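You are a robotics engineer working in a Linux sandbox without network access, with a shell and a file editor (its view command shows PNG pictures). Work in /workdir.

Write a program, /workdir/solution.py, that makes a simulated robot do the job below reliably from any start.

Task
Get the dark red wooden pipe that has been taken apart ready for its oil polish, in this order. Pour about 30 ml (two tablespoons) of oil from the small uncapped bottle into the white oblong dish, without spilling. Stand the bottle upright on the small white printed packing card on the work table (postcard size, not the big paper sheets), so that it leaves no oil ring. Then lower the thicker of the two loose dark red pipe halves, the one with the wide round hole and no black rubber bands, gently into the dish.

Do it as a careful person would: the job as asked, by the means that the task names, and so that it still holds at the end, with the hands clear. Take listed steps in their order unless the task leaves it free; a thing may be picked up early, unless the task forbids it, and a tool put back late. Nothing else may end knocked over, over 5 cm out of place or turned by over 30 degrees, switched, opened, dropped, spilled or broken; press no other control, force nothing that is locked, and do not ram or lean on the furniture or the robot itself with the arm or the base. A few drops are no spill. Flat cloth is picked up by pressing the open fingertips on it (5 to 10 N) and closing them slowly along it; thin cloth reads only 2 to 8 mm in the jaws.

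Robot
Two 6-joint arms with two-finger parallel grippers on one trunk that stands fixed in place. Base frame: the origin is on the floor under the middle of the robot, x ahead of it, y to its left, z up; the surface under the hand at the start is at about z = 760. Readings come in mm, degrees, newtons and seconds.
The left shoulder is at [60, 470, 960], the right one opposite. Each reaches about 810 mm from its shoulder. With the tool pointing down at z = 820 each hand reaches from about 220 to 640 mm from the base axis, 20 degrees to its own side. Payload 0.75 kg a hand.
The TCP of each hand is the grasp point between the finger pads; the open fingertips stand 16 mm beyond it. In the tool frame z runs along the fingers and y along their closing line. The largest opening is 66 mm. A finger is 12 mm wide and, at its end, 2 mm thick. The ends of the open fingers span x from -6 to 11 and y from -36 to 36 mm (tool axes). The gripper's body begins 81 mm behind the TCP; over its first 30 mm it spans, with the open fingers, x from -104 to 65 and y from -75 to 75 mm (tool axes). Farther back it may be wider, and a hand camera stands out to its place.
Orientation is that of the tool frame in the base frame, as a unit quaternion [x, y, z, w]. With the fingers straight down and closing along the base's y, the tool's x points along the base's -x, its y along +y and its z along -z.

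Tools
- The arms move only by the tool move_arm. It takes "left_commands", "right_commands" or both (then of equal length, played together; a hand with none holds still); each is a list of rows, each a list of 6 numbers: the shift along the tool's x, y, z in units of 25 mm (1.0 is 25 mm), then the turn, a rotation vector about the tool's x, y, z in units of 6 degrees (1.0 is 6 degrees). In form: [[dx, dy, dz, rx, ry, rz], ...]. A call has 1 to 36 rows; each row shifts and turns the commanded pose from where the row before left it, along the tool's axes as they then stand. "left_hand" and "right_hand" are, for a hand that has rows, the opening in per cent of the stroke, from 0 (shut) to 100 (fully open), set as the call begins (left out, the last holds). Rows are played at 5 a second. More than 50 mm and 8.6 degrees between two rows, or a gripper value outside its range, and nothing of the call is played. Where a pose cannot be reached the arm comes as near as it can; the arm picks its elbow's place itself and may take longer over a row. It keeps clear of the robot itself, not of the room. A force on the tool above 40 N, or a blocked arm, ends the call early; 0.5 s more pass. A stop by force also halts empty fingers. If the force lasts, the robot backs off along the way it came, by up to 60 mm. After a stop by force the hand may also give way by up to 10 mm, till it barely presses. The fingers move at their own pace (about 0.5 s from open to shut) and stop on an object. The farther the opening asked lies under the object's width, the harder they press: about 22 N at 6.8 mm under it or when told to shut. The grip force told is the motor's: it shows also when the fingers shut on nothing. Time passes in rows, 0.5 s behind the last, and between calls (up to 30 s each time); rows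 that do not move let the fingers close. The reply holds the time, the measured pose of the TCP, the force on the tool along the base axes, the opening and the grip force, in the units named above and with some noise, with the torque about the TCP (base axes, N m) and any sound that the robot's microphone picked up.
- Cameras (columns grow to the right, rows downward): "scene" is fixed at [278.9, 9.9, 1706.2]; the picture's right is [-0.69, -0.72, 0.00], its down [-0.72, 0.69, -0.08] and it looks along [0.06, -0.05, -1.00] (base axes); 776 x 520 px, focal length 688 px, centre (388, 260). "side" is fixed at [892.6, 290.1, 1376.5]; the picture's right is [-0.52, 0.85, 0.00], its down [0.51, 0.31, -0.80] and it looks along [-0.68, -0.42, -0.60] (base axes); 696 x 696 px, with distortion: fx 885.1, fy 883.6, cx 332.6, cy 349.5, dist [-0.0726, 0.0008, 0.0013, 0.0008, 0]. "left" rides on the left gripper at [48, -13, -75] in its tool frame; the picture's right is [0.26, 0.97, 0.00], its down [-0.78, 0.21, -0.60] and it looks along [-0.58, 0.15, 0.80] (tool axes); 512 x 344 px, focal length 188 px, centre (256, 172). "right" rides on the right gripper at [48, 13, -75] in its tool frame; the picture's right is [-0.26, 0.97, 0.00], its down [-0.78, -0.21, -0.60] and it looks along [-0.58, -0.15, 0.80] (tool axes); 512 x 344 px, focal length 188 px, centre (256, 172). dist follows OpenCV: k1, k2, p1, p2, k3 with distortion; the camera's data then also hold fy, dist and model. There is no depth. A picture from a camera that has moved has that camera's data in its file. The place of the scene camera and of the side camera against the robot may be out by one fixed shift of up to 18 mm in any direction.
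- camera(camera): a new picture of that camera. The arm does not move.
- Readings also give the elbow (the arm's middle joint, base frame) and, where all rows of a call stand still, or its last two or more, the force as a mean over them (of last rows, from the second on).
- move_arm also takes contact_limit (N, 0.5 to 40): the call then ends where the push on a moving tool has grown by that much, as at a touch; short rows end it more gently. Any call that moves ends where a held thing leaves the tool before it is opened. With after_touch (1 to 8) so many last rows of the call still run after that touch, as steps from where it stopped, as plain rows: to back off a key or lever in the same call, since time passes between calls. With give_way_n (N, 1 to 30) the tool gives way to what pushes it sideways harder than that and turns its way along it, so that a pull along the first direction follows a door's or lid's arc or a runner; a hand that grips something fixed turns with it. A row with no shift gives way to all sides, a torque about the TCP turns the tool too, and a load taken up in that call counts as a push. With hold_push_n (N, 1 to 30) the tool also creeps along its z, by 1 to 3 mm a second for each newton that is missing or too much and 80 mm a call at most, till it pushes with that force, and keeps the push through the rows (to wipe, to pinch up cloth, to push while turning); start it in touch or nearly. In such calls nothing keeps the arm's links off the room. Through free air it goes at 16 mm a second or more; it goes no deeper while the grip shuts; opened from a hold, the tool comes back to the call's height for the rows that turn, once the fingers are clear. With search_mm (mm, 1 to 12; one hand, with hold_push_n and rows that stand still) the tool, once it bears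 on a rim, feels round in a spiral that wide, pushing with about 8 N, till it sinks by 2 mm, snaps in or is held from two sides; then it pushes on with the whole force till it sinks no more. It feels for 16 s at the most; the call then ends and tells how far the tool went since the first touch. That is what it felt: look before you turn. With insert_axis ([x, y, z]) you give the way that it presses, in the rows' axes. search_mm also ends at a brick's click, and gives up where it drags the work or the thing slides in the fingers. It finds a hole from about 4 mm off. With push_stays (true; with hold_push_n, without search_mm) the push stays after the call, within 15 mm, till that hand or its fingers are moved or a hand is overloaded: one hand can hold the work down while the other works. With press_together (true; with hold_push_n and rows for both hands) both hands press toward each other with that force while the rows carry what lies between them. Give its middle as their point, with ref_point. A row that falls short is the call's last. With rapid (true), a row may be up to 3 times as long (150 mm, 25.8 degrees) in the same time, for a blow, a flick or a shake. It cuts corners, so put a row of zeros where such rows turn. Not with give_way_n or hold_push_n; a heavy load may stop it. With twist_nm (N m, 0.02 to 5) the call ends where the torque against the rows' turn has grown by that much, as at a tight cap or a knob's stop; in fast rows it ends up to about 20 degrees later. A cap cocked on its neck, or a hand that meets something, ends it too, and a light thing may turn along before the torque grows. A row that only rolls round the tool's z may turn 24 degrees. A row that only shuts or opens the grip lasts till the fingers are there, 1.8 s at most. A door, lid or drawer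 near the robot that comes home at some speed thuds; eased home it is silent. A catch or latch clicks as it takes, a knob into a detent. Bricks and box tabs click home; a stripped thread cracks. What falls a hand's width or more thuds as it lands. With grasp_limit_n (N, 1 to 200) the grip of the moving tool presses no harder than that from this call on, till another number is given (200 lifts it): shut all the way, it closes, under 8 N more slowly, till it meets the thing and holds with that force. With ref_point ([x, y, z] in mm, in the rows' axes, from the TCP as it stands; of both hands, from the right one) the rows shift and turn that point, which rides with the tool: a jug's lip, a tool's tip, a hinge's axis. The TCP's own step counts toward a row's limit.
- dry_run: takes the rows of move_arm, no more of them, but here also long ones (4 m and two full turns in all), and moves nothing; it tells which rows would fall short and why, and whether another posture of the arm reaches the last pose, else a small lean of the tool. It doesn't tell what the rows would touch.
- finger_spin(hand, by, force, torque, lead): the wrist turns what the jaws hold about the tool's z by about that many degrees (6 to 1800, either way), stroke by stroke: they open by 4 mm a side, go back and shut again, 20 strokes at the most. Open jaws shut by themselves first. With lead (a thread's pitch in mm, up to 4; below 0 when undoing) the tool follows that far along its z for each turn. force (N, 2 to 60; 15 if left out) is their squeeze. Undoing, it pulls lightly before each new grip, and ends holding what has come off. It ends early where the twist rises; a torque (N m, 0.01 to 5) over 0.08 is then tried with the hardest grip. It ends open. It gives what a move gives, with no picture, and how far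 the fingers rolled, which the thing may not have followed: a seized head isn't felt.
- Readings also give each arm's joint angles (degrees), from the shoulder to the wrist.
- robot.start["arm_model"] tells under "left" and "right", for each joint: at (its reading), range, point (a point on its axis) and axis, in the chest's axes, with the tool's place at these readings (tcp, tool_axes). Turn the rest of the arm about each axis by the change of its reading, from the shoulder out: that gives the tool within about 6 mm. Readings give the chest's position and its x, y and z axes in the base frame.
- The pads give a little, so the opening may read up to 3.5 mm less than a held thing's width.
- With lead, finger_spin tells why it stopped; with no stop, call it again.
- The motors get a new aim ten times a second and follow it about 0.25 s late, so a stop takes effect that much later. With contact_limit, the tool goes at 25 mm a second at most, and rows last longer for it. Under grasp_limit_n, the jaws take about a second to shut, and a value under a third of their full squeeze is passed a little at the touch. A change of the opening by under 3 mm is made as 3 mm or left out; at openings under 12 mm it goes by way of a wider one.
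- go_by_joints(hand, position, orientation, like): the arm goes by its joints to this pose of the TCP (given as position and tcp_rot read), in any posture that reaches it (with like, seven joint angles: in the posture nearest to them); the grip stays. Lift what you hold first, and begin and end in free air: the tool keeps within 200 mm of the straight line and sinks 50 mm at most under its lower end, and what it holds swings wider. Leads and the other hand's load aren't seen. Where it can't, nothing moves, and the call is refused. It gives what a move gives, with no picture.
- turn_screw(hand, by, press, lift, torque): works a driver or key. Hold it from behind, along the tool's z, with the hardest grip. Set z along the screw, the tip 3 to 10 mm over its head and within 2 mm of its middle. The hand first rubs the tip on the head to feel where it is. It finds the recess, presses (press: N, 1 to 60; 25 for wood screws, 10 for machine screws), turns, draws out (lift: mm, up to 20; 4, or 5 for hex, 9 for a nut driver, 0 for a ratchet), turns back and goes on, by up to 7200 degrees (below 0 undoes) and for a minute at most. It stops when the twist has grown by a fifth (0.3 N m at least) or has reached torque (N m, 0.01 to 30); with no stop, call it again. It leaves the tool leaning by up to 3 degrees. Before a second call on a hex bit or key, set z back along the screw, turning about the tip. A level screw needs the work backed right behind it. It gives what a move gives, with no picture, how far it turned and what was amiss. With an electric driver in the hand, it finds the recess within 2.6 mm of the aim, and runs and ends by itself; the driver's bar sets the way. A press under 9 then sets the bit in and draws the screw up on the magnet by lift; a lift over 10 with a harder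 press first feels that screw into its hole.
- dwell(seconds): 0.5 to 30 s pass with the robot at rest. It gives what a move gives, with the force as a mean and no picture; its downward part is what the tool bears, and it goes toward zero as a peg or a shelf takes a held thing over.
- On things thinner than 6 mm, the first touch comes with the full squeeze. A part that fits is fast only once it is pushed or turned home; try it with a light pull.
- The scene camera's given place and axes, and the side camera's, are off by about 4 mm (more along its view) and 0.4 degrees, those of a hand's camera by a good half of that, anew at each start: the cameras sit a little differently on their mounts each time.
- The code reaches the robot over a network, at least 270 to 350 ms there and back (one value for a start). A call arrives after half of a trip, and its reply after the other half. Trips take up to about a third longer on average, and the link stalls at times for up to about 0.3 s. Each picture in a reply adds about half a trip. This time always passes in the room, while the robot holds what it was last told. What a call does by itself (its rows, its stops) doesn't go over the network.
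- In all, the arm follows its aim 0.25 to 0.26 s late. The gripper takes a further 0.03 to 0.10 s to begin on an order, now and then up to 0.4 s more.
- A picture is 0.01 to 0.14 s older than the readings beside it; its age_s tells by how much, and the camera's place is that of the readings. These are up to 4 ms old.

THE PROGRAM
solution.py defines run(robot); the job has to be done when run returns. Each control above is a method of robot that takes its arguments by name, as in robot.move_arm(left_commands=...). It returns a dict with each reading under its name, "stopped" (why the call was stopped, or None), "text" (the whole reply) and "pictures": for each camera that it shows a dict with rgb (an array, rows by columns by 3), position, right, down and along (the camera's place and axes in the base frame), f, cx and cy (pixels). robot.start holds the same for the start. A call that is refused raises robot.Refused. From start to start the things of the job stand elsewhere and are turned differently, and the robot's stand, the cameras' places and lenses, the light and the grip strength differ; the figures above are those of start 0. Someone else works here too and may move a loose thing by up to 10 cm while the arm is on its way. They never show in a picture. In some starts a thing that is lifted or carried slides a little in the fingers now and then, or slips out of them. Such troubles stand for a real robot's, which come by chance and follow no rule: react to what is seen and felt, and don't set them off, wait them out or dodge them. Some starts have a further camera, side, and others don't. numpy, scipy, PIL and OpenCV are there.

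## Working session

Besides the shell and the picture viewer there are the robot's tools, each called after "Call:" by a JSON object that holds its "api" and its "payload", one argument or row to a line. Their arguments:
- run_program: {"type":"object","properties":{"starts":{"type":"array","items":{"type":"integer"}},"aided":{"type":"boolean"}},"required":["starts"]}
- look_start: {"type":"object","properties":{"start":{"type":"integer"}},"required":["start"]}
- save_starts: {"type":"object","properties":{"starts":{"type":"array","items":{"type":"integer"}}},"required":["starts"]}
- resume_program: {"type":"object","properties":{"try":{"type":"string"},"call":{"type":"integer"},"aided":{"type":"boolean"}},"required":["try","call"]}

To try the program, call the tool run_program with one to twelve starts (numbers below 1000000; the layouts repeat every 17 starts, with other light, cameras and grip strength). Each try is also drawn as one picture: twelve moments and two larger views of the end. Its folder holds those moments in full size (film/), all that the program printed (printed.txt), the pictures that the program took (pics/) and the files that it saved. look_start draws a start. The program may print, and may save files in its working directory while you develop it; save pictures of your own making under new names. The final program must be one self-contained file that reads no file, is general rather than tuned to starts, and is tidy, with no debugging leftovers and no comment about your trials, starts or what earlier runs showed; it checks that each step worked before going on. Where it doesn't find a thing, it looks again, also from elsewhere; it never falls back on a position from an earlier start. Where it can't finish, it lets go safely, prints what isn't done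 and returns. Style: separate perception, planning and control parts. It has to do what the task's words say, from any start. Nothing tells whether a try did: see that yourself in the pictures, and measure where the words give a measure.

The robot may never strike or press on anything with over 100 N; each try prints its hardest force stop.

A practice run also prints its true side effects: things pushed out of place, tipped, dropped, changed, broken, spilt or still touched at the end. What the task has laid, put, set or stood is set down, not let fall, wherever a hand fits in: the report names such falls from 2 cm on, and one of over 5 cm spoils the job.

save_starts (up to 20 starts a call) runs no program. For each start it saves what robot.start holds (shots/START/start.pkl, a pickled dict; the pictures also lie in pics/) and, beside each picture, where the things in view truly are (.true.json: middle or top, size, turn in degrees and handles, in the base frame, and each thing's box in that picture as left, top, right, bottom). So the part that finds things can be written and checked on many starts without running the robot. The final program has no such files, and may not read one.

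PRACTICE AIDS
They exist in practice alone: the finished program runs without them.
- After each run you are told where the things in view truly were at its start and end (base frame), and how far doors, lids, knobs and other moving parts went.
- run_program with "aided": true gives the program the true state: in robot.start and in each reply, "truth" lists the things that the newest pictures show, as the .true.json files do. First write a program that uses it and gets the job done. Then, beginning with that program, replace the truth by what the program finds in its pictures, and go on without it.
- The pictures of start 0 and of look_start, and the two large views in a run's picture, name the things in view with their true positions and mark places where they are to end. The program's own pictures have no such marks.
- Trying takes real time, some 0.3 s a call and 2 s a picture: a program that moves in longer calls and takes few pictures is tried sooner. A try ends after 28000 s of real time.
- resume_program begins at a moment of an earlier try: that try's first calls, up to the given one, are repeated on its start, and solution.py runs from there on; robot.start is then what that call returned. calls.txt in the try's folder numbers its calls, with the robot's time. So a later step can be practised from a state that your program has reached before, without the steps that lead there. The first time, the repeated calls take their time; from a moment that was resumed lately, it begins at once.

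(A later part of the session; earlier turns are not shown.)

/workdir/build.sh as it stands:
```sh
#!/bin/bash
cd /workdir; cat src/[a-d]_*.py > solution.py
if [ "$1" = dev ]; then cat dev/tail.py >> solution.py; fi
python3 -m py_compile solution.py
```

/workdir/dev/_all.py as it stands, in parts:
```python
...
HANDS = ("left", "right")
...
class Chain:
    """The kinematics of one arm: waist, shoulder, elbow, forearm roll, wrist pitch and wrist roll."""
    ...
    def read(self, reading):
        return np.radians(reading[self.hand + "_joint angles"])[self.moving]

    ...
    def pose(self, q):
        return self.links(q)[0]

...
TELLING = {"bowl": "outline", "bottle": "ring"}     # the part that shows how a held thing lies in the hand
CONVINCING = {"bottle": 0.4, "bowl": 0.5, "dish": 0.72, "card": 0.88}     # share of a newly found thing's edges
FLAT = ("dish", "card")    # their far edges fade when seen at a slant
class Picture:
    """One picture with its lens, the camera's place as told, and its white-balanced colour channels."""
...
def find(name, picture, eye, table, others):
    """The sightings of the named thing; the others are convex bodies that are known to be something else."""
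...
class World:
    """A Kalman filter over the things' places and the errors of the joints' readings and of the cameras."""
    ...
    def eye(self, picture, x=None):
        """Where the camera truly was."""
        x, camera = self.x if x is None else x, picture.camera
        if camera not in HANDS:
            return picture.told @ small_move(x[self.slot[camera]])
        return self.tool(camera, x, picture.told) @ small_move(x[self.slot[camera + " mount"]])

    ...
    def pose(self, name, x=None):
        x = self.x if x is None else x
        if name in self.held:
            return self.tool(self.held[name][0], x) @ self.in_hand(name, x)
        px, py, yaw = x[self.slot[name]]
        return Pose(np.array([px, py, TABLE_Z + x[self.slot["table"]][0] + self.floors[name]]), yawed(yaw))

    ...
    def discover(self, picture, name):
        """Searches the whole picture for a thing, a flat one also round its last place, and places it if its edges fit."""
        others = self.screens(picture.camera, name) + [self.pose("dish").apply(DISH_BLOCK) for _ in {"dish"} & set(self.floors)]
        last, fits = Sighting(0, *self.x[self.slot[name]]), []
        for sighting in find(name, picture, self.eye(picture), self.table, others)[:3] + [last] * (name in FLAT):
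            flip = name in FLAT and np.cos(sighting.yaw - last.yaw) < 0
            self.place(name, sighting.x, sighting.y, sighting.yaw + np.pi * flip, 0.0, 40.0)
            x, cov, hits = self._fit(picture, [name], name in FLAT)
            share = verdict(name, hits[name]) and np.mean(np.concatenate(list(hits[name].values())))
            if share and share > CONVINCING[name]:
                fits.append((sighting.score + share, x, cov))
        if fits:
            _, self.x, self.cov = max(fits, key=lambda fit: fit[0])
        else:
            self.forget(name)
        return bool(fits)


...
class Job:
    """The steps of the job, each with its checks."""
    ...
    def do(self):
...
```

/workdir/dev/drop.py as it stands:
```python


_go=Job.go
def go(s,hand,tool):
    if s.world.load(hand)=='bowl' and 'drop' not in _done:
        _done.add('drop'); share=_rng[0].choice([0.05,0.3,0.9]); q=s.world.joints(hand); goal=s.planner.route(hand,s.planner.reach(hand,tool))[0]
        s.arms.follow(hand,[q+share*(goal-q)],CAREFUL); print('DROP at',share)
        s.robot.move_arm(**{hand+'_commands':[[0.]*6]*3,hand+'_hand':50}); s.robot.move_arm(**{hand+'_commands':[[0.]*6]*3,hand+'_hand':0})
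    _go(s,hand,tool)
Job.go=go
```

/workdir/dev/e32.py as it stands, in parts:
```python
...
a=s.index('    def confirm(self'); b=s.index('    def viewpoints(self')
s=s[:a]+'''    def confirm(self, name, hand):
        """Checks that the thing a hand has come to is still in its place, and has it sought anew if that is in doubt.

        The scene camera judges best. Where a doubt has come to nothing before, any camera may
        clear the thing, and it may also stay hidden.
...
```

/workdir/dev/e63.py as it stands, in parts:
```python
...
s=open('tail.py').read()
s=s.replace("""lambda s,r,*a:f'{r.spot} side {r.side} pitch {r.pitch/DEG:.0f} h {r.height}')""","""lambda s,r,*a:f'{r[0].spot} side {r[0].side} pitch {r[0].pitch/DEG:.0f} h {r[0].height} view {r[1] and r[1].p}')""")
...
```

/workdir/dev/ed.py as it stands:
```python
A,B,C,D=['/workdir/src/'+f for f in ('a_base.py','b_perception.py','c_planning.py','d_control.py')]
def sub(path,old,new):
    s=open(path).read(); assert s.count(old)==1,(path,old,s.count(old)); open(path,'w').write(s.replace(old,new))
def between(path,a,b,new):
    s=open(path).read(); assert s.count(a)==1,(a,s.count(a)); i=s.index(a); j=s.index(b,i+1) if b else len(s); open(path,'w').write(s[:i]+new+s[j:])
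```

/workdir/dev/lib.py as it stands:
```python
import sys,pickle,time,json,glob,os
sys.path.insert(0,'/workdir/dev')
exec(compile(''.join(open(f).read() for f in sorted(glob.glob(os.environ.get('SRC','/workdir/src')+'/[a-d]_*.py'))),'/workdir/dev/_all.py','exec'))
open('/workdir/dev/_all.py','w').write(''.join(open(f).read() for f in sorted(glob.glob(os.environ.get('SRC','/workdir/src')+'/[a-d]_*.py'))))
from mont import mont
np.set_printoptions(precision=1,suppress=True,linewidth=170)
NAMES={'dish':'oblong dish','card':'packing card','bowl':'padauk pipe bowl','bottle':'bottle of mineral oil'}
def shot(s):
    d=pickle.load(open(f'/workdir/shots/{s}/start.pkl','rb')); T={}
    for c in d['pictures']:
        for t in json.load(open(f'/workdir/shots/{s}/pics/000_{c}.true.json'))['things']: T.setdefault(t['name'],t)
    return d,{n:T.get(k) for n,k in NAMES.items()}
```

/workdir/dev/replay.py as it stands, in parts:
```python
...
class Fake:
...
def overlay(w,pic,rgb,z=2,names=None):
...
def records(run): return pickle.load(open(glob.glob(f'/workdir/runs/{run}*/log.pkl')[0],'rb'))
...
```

```bash
cd /workdir && grep -v "^oil\|^nudge\|^roll\|^amounts\|^watch" runs/029_start326/dbg.txt | cut -c1-190 | tail -14; echo; grep -v "^oil\|^nudge\|^roll\|^amounts\|^watch" runs/029_start344/dbg.txt | cut -c1-190 | awk '/^pour/{n++} n>=2' | sed -n 12,44p; echo;  grep -v "^oil\|^nudge\|^roll\|^amounts\|^watch" runs/029_start335/dbg.txt | cut -c1-190 | awk '/^pour/{n++} n>=1' | head -24
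```

```text
follow: 1 l t=476.1 p=[300.5 185.6 241.1] lack=[ 0.4 -0.5  0.2] 0.5d q=[ 50. -12. 119.  -0.  46.   0.] F=[9.9, -10.0, 2.7] w=47.4
discover: bowl left False
follow: 1 l t=480.0 p=[294.  269.6 282.8] lack=[ 1.4  0.5 -0.1] 0.5d q=[ 40. -16. 111.   0.  75.  -0.] F=[0.4, -1.1, -8.5] w=47.4
discover: bowl left False
follow: 1 l t=484.0 p=[231.1 324.4 242.4] lack=[ 0.9 -0.5 -1.1] 0.7d q=[ 40. -44. 141.   1.  55.  -1.] F=[6.1, -5.8, 7.0] w=47.4
discover: bowl left False [1.8s]
follow: 1 l t=489.9 p=[371.2  25.1 240.5] lack=[1.4 0.2 0.8] 0.6d q=[55. 19. 80. -0. 54.  1.] F=[-8.9, 14.9, -4.9] w=47.4
discover: bowl left False [1.5s]
follow: 1 l t=496.0 p=[338.9 398.4 300.3] lack=[ 1.1  1.  -0.7] 0.7d q=[ 14. -13. 104.   1.  89.  -1.] F=[10.6, -1.3, 2.3] w=47.4
follow: 1 r t=499.1 p=[ 354.1 -124.4  279. ] lack=[-1.7  1.8  2.6] 0.8d q=[50. 12. 79. -0. 80. -0.] F=[-9.8, -12.4, -4.4] w=65.7
discover: bowl right True [2.0s]
discover: dish scene True [2.7s]
observe: #209 scene card+[ 509.5 -157.8] bottle+[ 510.8 -158.4] bowl. dish+[481.1  63.1] z=759.7
follow: 1 r t=510.4 p=[ 338.4 -399.   294.4] lack=[ 1.6 -0.6  5.3] 0.7d q=[ 14. -13. 106.   1.  88.  -0.] F=[12.0, 3.5, 3.0] w=65.7

follow: #66 bottle True slide=[ 0.4 -0.5 -0.3] [-0.1 -1.1 -0.1]
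observe: #66 right bowl. card. dish. off=[ 1.7  0.3 -0.3 -4.5 -1.3 -1.4] z=761.0
observe: #68 scene dish+[388.4  61.2] z=761.0
observe: #71 scene dish+[388.4  61.2] z=761.0
observe: #74 scene dish+[388.4  61.2] z=761.0
observe: #77 scene dish+[388.4  61.2] z=761.0
observe: #80 scene dish+[388.4  61.2] z=761.0
observe: #83 scene dish+[388.4  61.2] z=761.0
observe: #86 scene dish+[388.4  61.2] z=761.0
observe: #89 scene dish+[388.4  61.2] z=761.0
observe: #92 scene dish+[388.4  61.2] z=761.0
observe: #95 scene dish+[388.4  61.2] z=761.0
observe: #98 scene dish+[388.4  61.2] z=761.0
observe: #101 scene dish+[388.4  61.2] z=761.0
observe: #104 scene dish+[388.4  61.2] z=761.0
observe: #107 scene dish+[388.4  61.2] z=761.0
follow: 4 r t=239.3 p=[390.4 119.9 103.5] lack=[-3.5  2.6  6.5] 0.6d q=[ 61.  45.  78.  10.  -1. -10.] F=[13.6, 14.2, -10.7] w=43.2
follow: #111 bottle True slide=[ 0.4 -0.4 -0.2] [-0.1 -1.4 -0.1]
observe: #111 right bowl. card. dish. off=[ 1.7  0.3 -0.3 -4.5 -1.3 -1.4] z=761.0
follow: 5 l t=247.9 p=[210.5 264.3 220.3] lack=[-0.4  0.3  3.3] 0.6d q=[ 54. -47. 156.  -0.  22.  45.] F=[2.9, -6.0, -12.2] w=65.9
follow: 1 l t=251.5 p=[339.5 400.6 300.7] lack=[ 0.5 -0.9  0.3] 0.8d q=[ 14. -14. 105.   1.  89.  -1.] F=[-11.7, 2.3, -8.7] w=65.9
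follow: 1 r t=257.0 p=[ 422.1 -159.8  101.3] lack=[-0.7 -0.4  0.7] 0.4d q=[ 40.  19. 130.  -0. -27.   2.] F=[12.0, 7.1, -8.8] w=43.2
observe: #115 scene dish+[388.4  61.2] z=761.0
follow: 1 r t=259.5 p=[ 430.2 -147.8  100.9] lack=[-0.3  1.3  1.1] 0.4d q=[ 41.  20. 127.  -0. -26.   2.] F=[-9.3, -9.0, 2.3] w=43.2
observe: #117 scene bowl+[261.2  39. ] card. dish+[388.1  60.5] z=761.0
follow: #118 bottle True slide=[ 0.4 -0.3 -0.2] [-0.1 -1.3 -0.1]
observe: #118 right bowl. card. dish+[388.2  60.5] off=[ 1.3  0.4 -0.2 -4.1 -1.3 -1.9] z=760.7
observe: #119 left bowl+[261.3  38.9] card. dish+[388.2  60.5] off=[-0.4  0.3 -0.5  1.3  0.2  1.6] z=760.7
follow: 1 l t=268.8 p=[339.5 -29.4 184.6] lack=[-4.7 -2.2  2.3] 0.8d q=[61. 24. 85.  0. 36. 44.] F=[-8.3, 16.2, 0.2] w=65.9
observe: #121 left bowl. card+[ 426.6 -147.8] dish+[388.2  60.5] off=[-0.4  0.3 -0.5  1.3  0.2  1.6] z=760.7
follow: 1 l t=274.4 p=[344.2 399.8 299.9] lack=[-3.4  0.1  1.9] 0.8d q=[ 13. -13. 104.   1.  88.  -1.] F=[14.6, -4.5, 4.1] w=65.9
follow: #123 bottle True slide=[ 0.5 -0.6 -0. ] [-0.1 -1.3 -0.1]
observe: #123 right bowl. card. dish+[388.2  60.5] off=[ 1.3  0.4 -0.2 -4.1 -1.3 -1.9] z=760.8

pour: [61.  4.  4.] side -1 pitch 28 h 88 view [251.9 202.8 903. ] [9.2s]
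follow: 1 l t=118.5 p=[253.1 203.7 143. ] lack=[-1.1 -1.  -0. ] 0.5d q=[ 54. -13. 155.   1. -11.  44.] F=[7.0, -11.0, -4.1] w=66.0
observe: #42 left bowlX dish. card. off=[-1.   0.2 -0.1  0.2  3.6 -2.5] z=760.5
observe: #43 scene dish+[382.5  64.3] z=760.5
follow: 1 l t=126.3 p=[337.  400.6 305.1] lack=[ 3.  -1.  -4.6] 1.5d q=[ 14. -15. 105.   1.  89.  -1.] F=[-11.6, 2.1, -9.5] w=66.0
observe: #46 scene bowl+[256.4  42.8] dishX card+[ 414.1 -156.3] z=760.5
discover: dish scene True [3.4s]
pour: [61.  4.  4.] side -1 pitch 28 h 88 view [251.9 202.7 903. ] [9.8s]
follow: 1 l t=146.2 p=[252.8 203.2 142.9] lack=[-0.8 -0.5  0.1] 0.4d q=[ 54. -13. 155.   1. -11.  44.] F=[8.5, -11.2, -4.3] w=66.0
observe: #49 left bowlX card. dish. off=[-1.   0.2 -0.1  0.2  3.6 -2.5] z=760.5
observe: #50 scene dish+[382.5  64.2] z=760.5
follow: 1 r t=156.1 p=[380.8 125.2 105.4] lack=[-1.7  2.8  5.3] 0.8d q=[62. 45. 78. -4. -2.  3.] F=[-7.6, -20.4, 3.1] w=43.5
follow: #53 bottle True slide=[-0.1 -0.1  0.2] [ 0.  -0.4 -0.2]
observe: #53 right bowl. card. dish. off=[-0.1 -0.3  0.2  2.3 -0.5 -2. ] z=760.5
observe: #54 scene bowl+[256.6  42.8] card+[ 414.2 -156.3] dish+[382.6  64.3] z=760.5
follow: #55 bottle True slide=[-0.1 -0.1  0.2] [ 0.  -0.5 -0.3]
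observe: #55 right bowl. card. dish. off=[-0.1 -0.3  0.2  2.3 -0.5 -2. ] z=760.5
follow: 5 r t=167.6 p=[444.3 116.6  90.1] lack=[1.3 1.5 7.8] 1.2d q=[ 57.  51.  70.  -8.  -2. -75.] F=[-7.7, -19.3, 6.5] w=43.5
follow: #57 bottle True slide=[-0.1 -0.1  0.3] [ 0.  -0.9 -0.3] [3.0s]
observe: #57 right bowl. card. dish. off=[-0.1 -0.3  0.2  2.3 -0.5 -2. ] z=760.6
observe: #59 scene dish. z=760.6
observe: #60 left dish+[382.6  64.2] off=[-1.   0.2 -0.1  0.2  3.6 -2.5] z=760.6
observe: #62 scene dish. z=760.6
observe: #63 left dish+[382.6  64.2] off=[-1.   0.2 -0.1  0.2  3.6 -2.5] z=760.6
```

View /workdir/runs/029_start326/film.png

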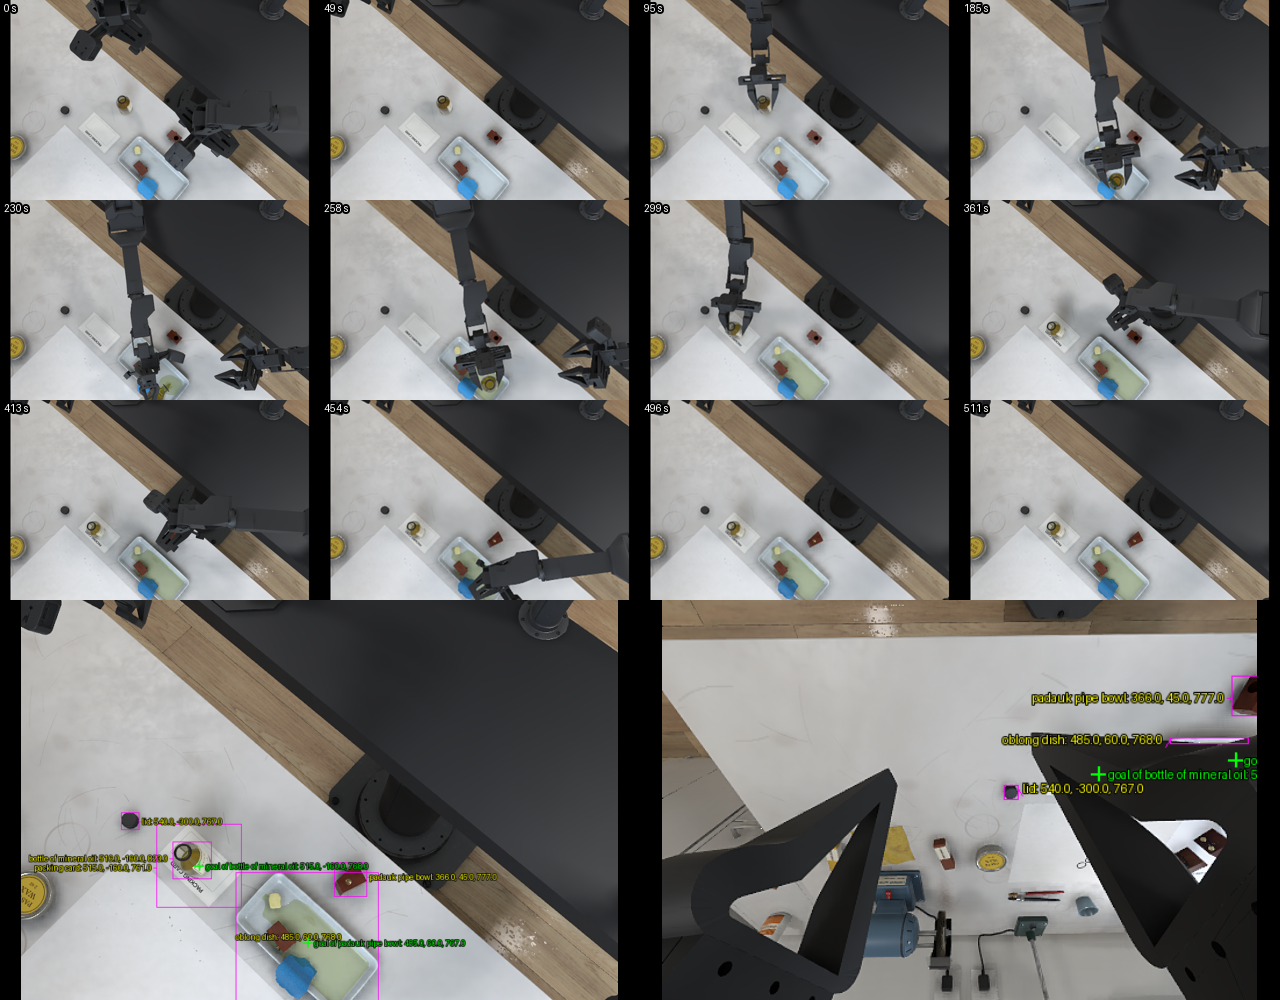

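```bash
cd /workdir/dev && cat > t61.py <<'E'
from replay import *
run=sys.argv[1]
f=Fake(run); ims=[]
exec(open('inject.py').read()); exec(open('drop.py').read())
old=World.discover
def discover(s,p,name):
    r=old(s,p,name)
    if name=='bowl' and len(f.log)>170:
        print(len(f.log),p.camera,r,s.pose(name).p if r else '',find(name,p,s.eye(p),s.table,[])[:2])
        if r: ims.append(overlay(s,p,f.rec[len(f.log)-1][2]['pictures'][p.camera]['rgb'],3))
    return r
World.discover=discover
try: Job(f).do()
except (End,Failure): pass
cv2.imwrite('/workdir/viz/a.png',ims[-1])
E
python3 t61.py 029_start326 | cut -c1-260
```

```text
SHOVE bottle [16.  2.] 2
Trying again, as the bottle is not seen where it was.
SHOVE dish1 [ 4. 16.] -10
Trying again, as the dish is not seen where it was.
The dish holds about 30 ml of oil.
SHOVE card [-49.  81.] 3
Trying again, as the card is not seen where it was.
SHOVE bowl [-31. -51.] -11
Trying again, as the bowl is not seen where it was.
SHOVE dish2 [-4. 40.] -7
DROP at 0.3
Trying again, as the bowl slipped out of the fingers.
194 scene False  []
196 left False  []
198 left False  []
200 left False  []
202 left False  []
204 left False  []
207 right True [682.9 198.4 759.7] [Sighting(score=np.float32(0.6701242), x=np.float64(678.0), y=np.float64(196.0), yaw=np.float64(2.792526803190927))]
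```

View /workdir/viz/a.png

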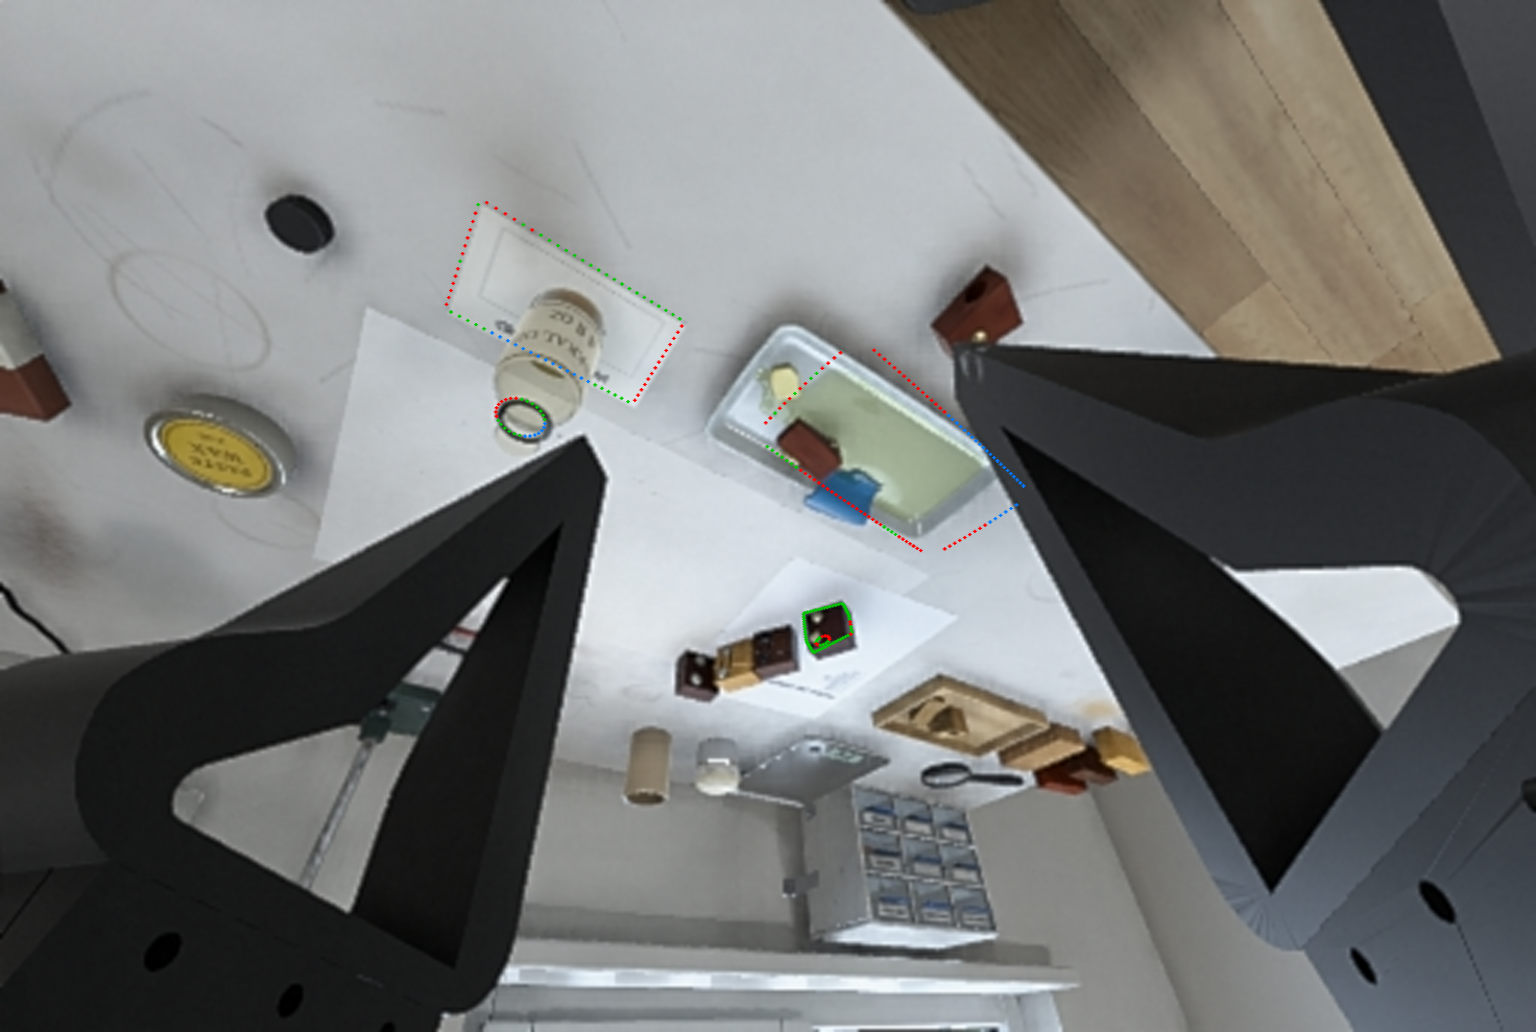

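```bash
cd /workdir/dev && cat > t62.py <<'E'
from replay import *
runs=sorted(os.path.basename(os.path.dirname(p)) for p in glob.glob('/workdir/runs/0[12]*/log.pkl'))[int(sys.argv[1])::2]
old=World._fit; seen=[]
def fit(s,p,names,search):
    r=old(s,p,names,search); seen.append((s.pose(names[0],r[0]).p[:2].round(),{k:round(float(np.mean(v)),2) for k,v in r[2][names[0]].items()})); return r
World._fit=fit
for run in runs:
    st,rec=records(run); w=World(st,{h:Chain(st,h) for h in HANDS})
    for m,k,r in rec:
        if m=='camera' and k['camera']=='scene': break
        if m!='camera': w.reading=r
    p=Picture('scene',r['pictures']['scene']); out=[]
    for n in ('bottle','bowl'):
        seen.clear(); ok=w.discover(p,n); out.append(f'{n} {ok} {[s[1] for s in seen]}')
    print(run,*out,flush=True)
E
(python3 t62.py 0 > /tmp/o1 & python3 t62.py 1 > /tmp/o2; wait; cat /tmp/o1 /tmp/o2 | sort | sed "s/'//g" | cut -c1-150 | awk '{$1=""; print}' | sort | uniq -c | sort -rn | head -70)
```

```text
     22  bottle True [{ring: 1.0}] bowl True [{outline: 1.0, hole: 1.0}]
     13  bottle True [{ring: 1.0}] bowl True [{outline: 0.98, hole: 1.0}]
     12  bottle True [{ring: 1.0}] bowl True [{outline: 0.97, hole: 1.0}]
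      7  bottle True [{ring: 1.0}] bowl True [{outline: 0.95, hole: 1.0}]
      5  bottle True [{ring: 1.0}] bowl True [{outline: 0.92, hole: 1.0}]
      5  bottle True [{ring: 1.0}] bowl True [{outline: 0.84, hole: 1.0}]
      3  bottle True [{ring: 1.0}] bowl True [{outline: 0.89, hole: 1.0}]
      3  bottle True [{ring: 1.0}] bowl True [{outline: 0.86, hole: 1.0}]
      2  bottle True [{ring: 1.0}] bowl True [{outline: 0.94, hole: 1.0}]
      2  bottle True [{ring: 1.0}] bowl True [{outline: 0.9, hole: 1.0}]
      2  bottle True [{ring: 1.0}] bowl True [{outline: 0.87, hole: 1.0}]
      2  bottle True [{ring: 1.0}] bowl True [{outline: 0.83, hole: 1.0}]
      1  bottle True [{ring: 1.0}] bowl True [{outline: 0.73, hole: 1.0}]
      1  bottle True [{ring: 0.96}] bowl True [{outline: 0.87, hole: 1.0}]
```

```bash
cd /workdir/dev && cat > e71.py <<'E'
from ed import *
sub(B,'''            if share and share > CONVINCING[name]:
''','''            if share and share > CONVINCING[name] and (name in FLAT or np.mean(hits[name].get(MARKS[name], 0)) > 0.7):
''')
sub(B,'''CONVINCING = {''','''MARKS = {"bowl": "hole", "bottle": "ring"}          # the part that tells a thing from others like it
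CONVINCING = {''')
E
python3 e71.py && python3 t61.py 029_start326 2>&1 | cut -c1-200 | tail -12; cd .. && ./build.sh dev
```

```text
196 left False  []
198 left False  []
200 left False  []
202 left False  []
204 left False  []
207 right False  [Sighting(score=np.float32(0.7236809), x=np.float64(676.0), y=np.float64(192.0), yaw=np.float64(2.6179938779914944))]
DIVERGED at 208 move_arm None vs camera scene
Traceback (most recent call last):
  File "/workdir/dev/t61.py", line 15, in <module>
    cv2.imwrite('/workdir/viz/a.png',ims[-1])
                                     ~~~^^^^
IndexError: list index out of range
```

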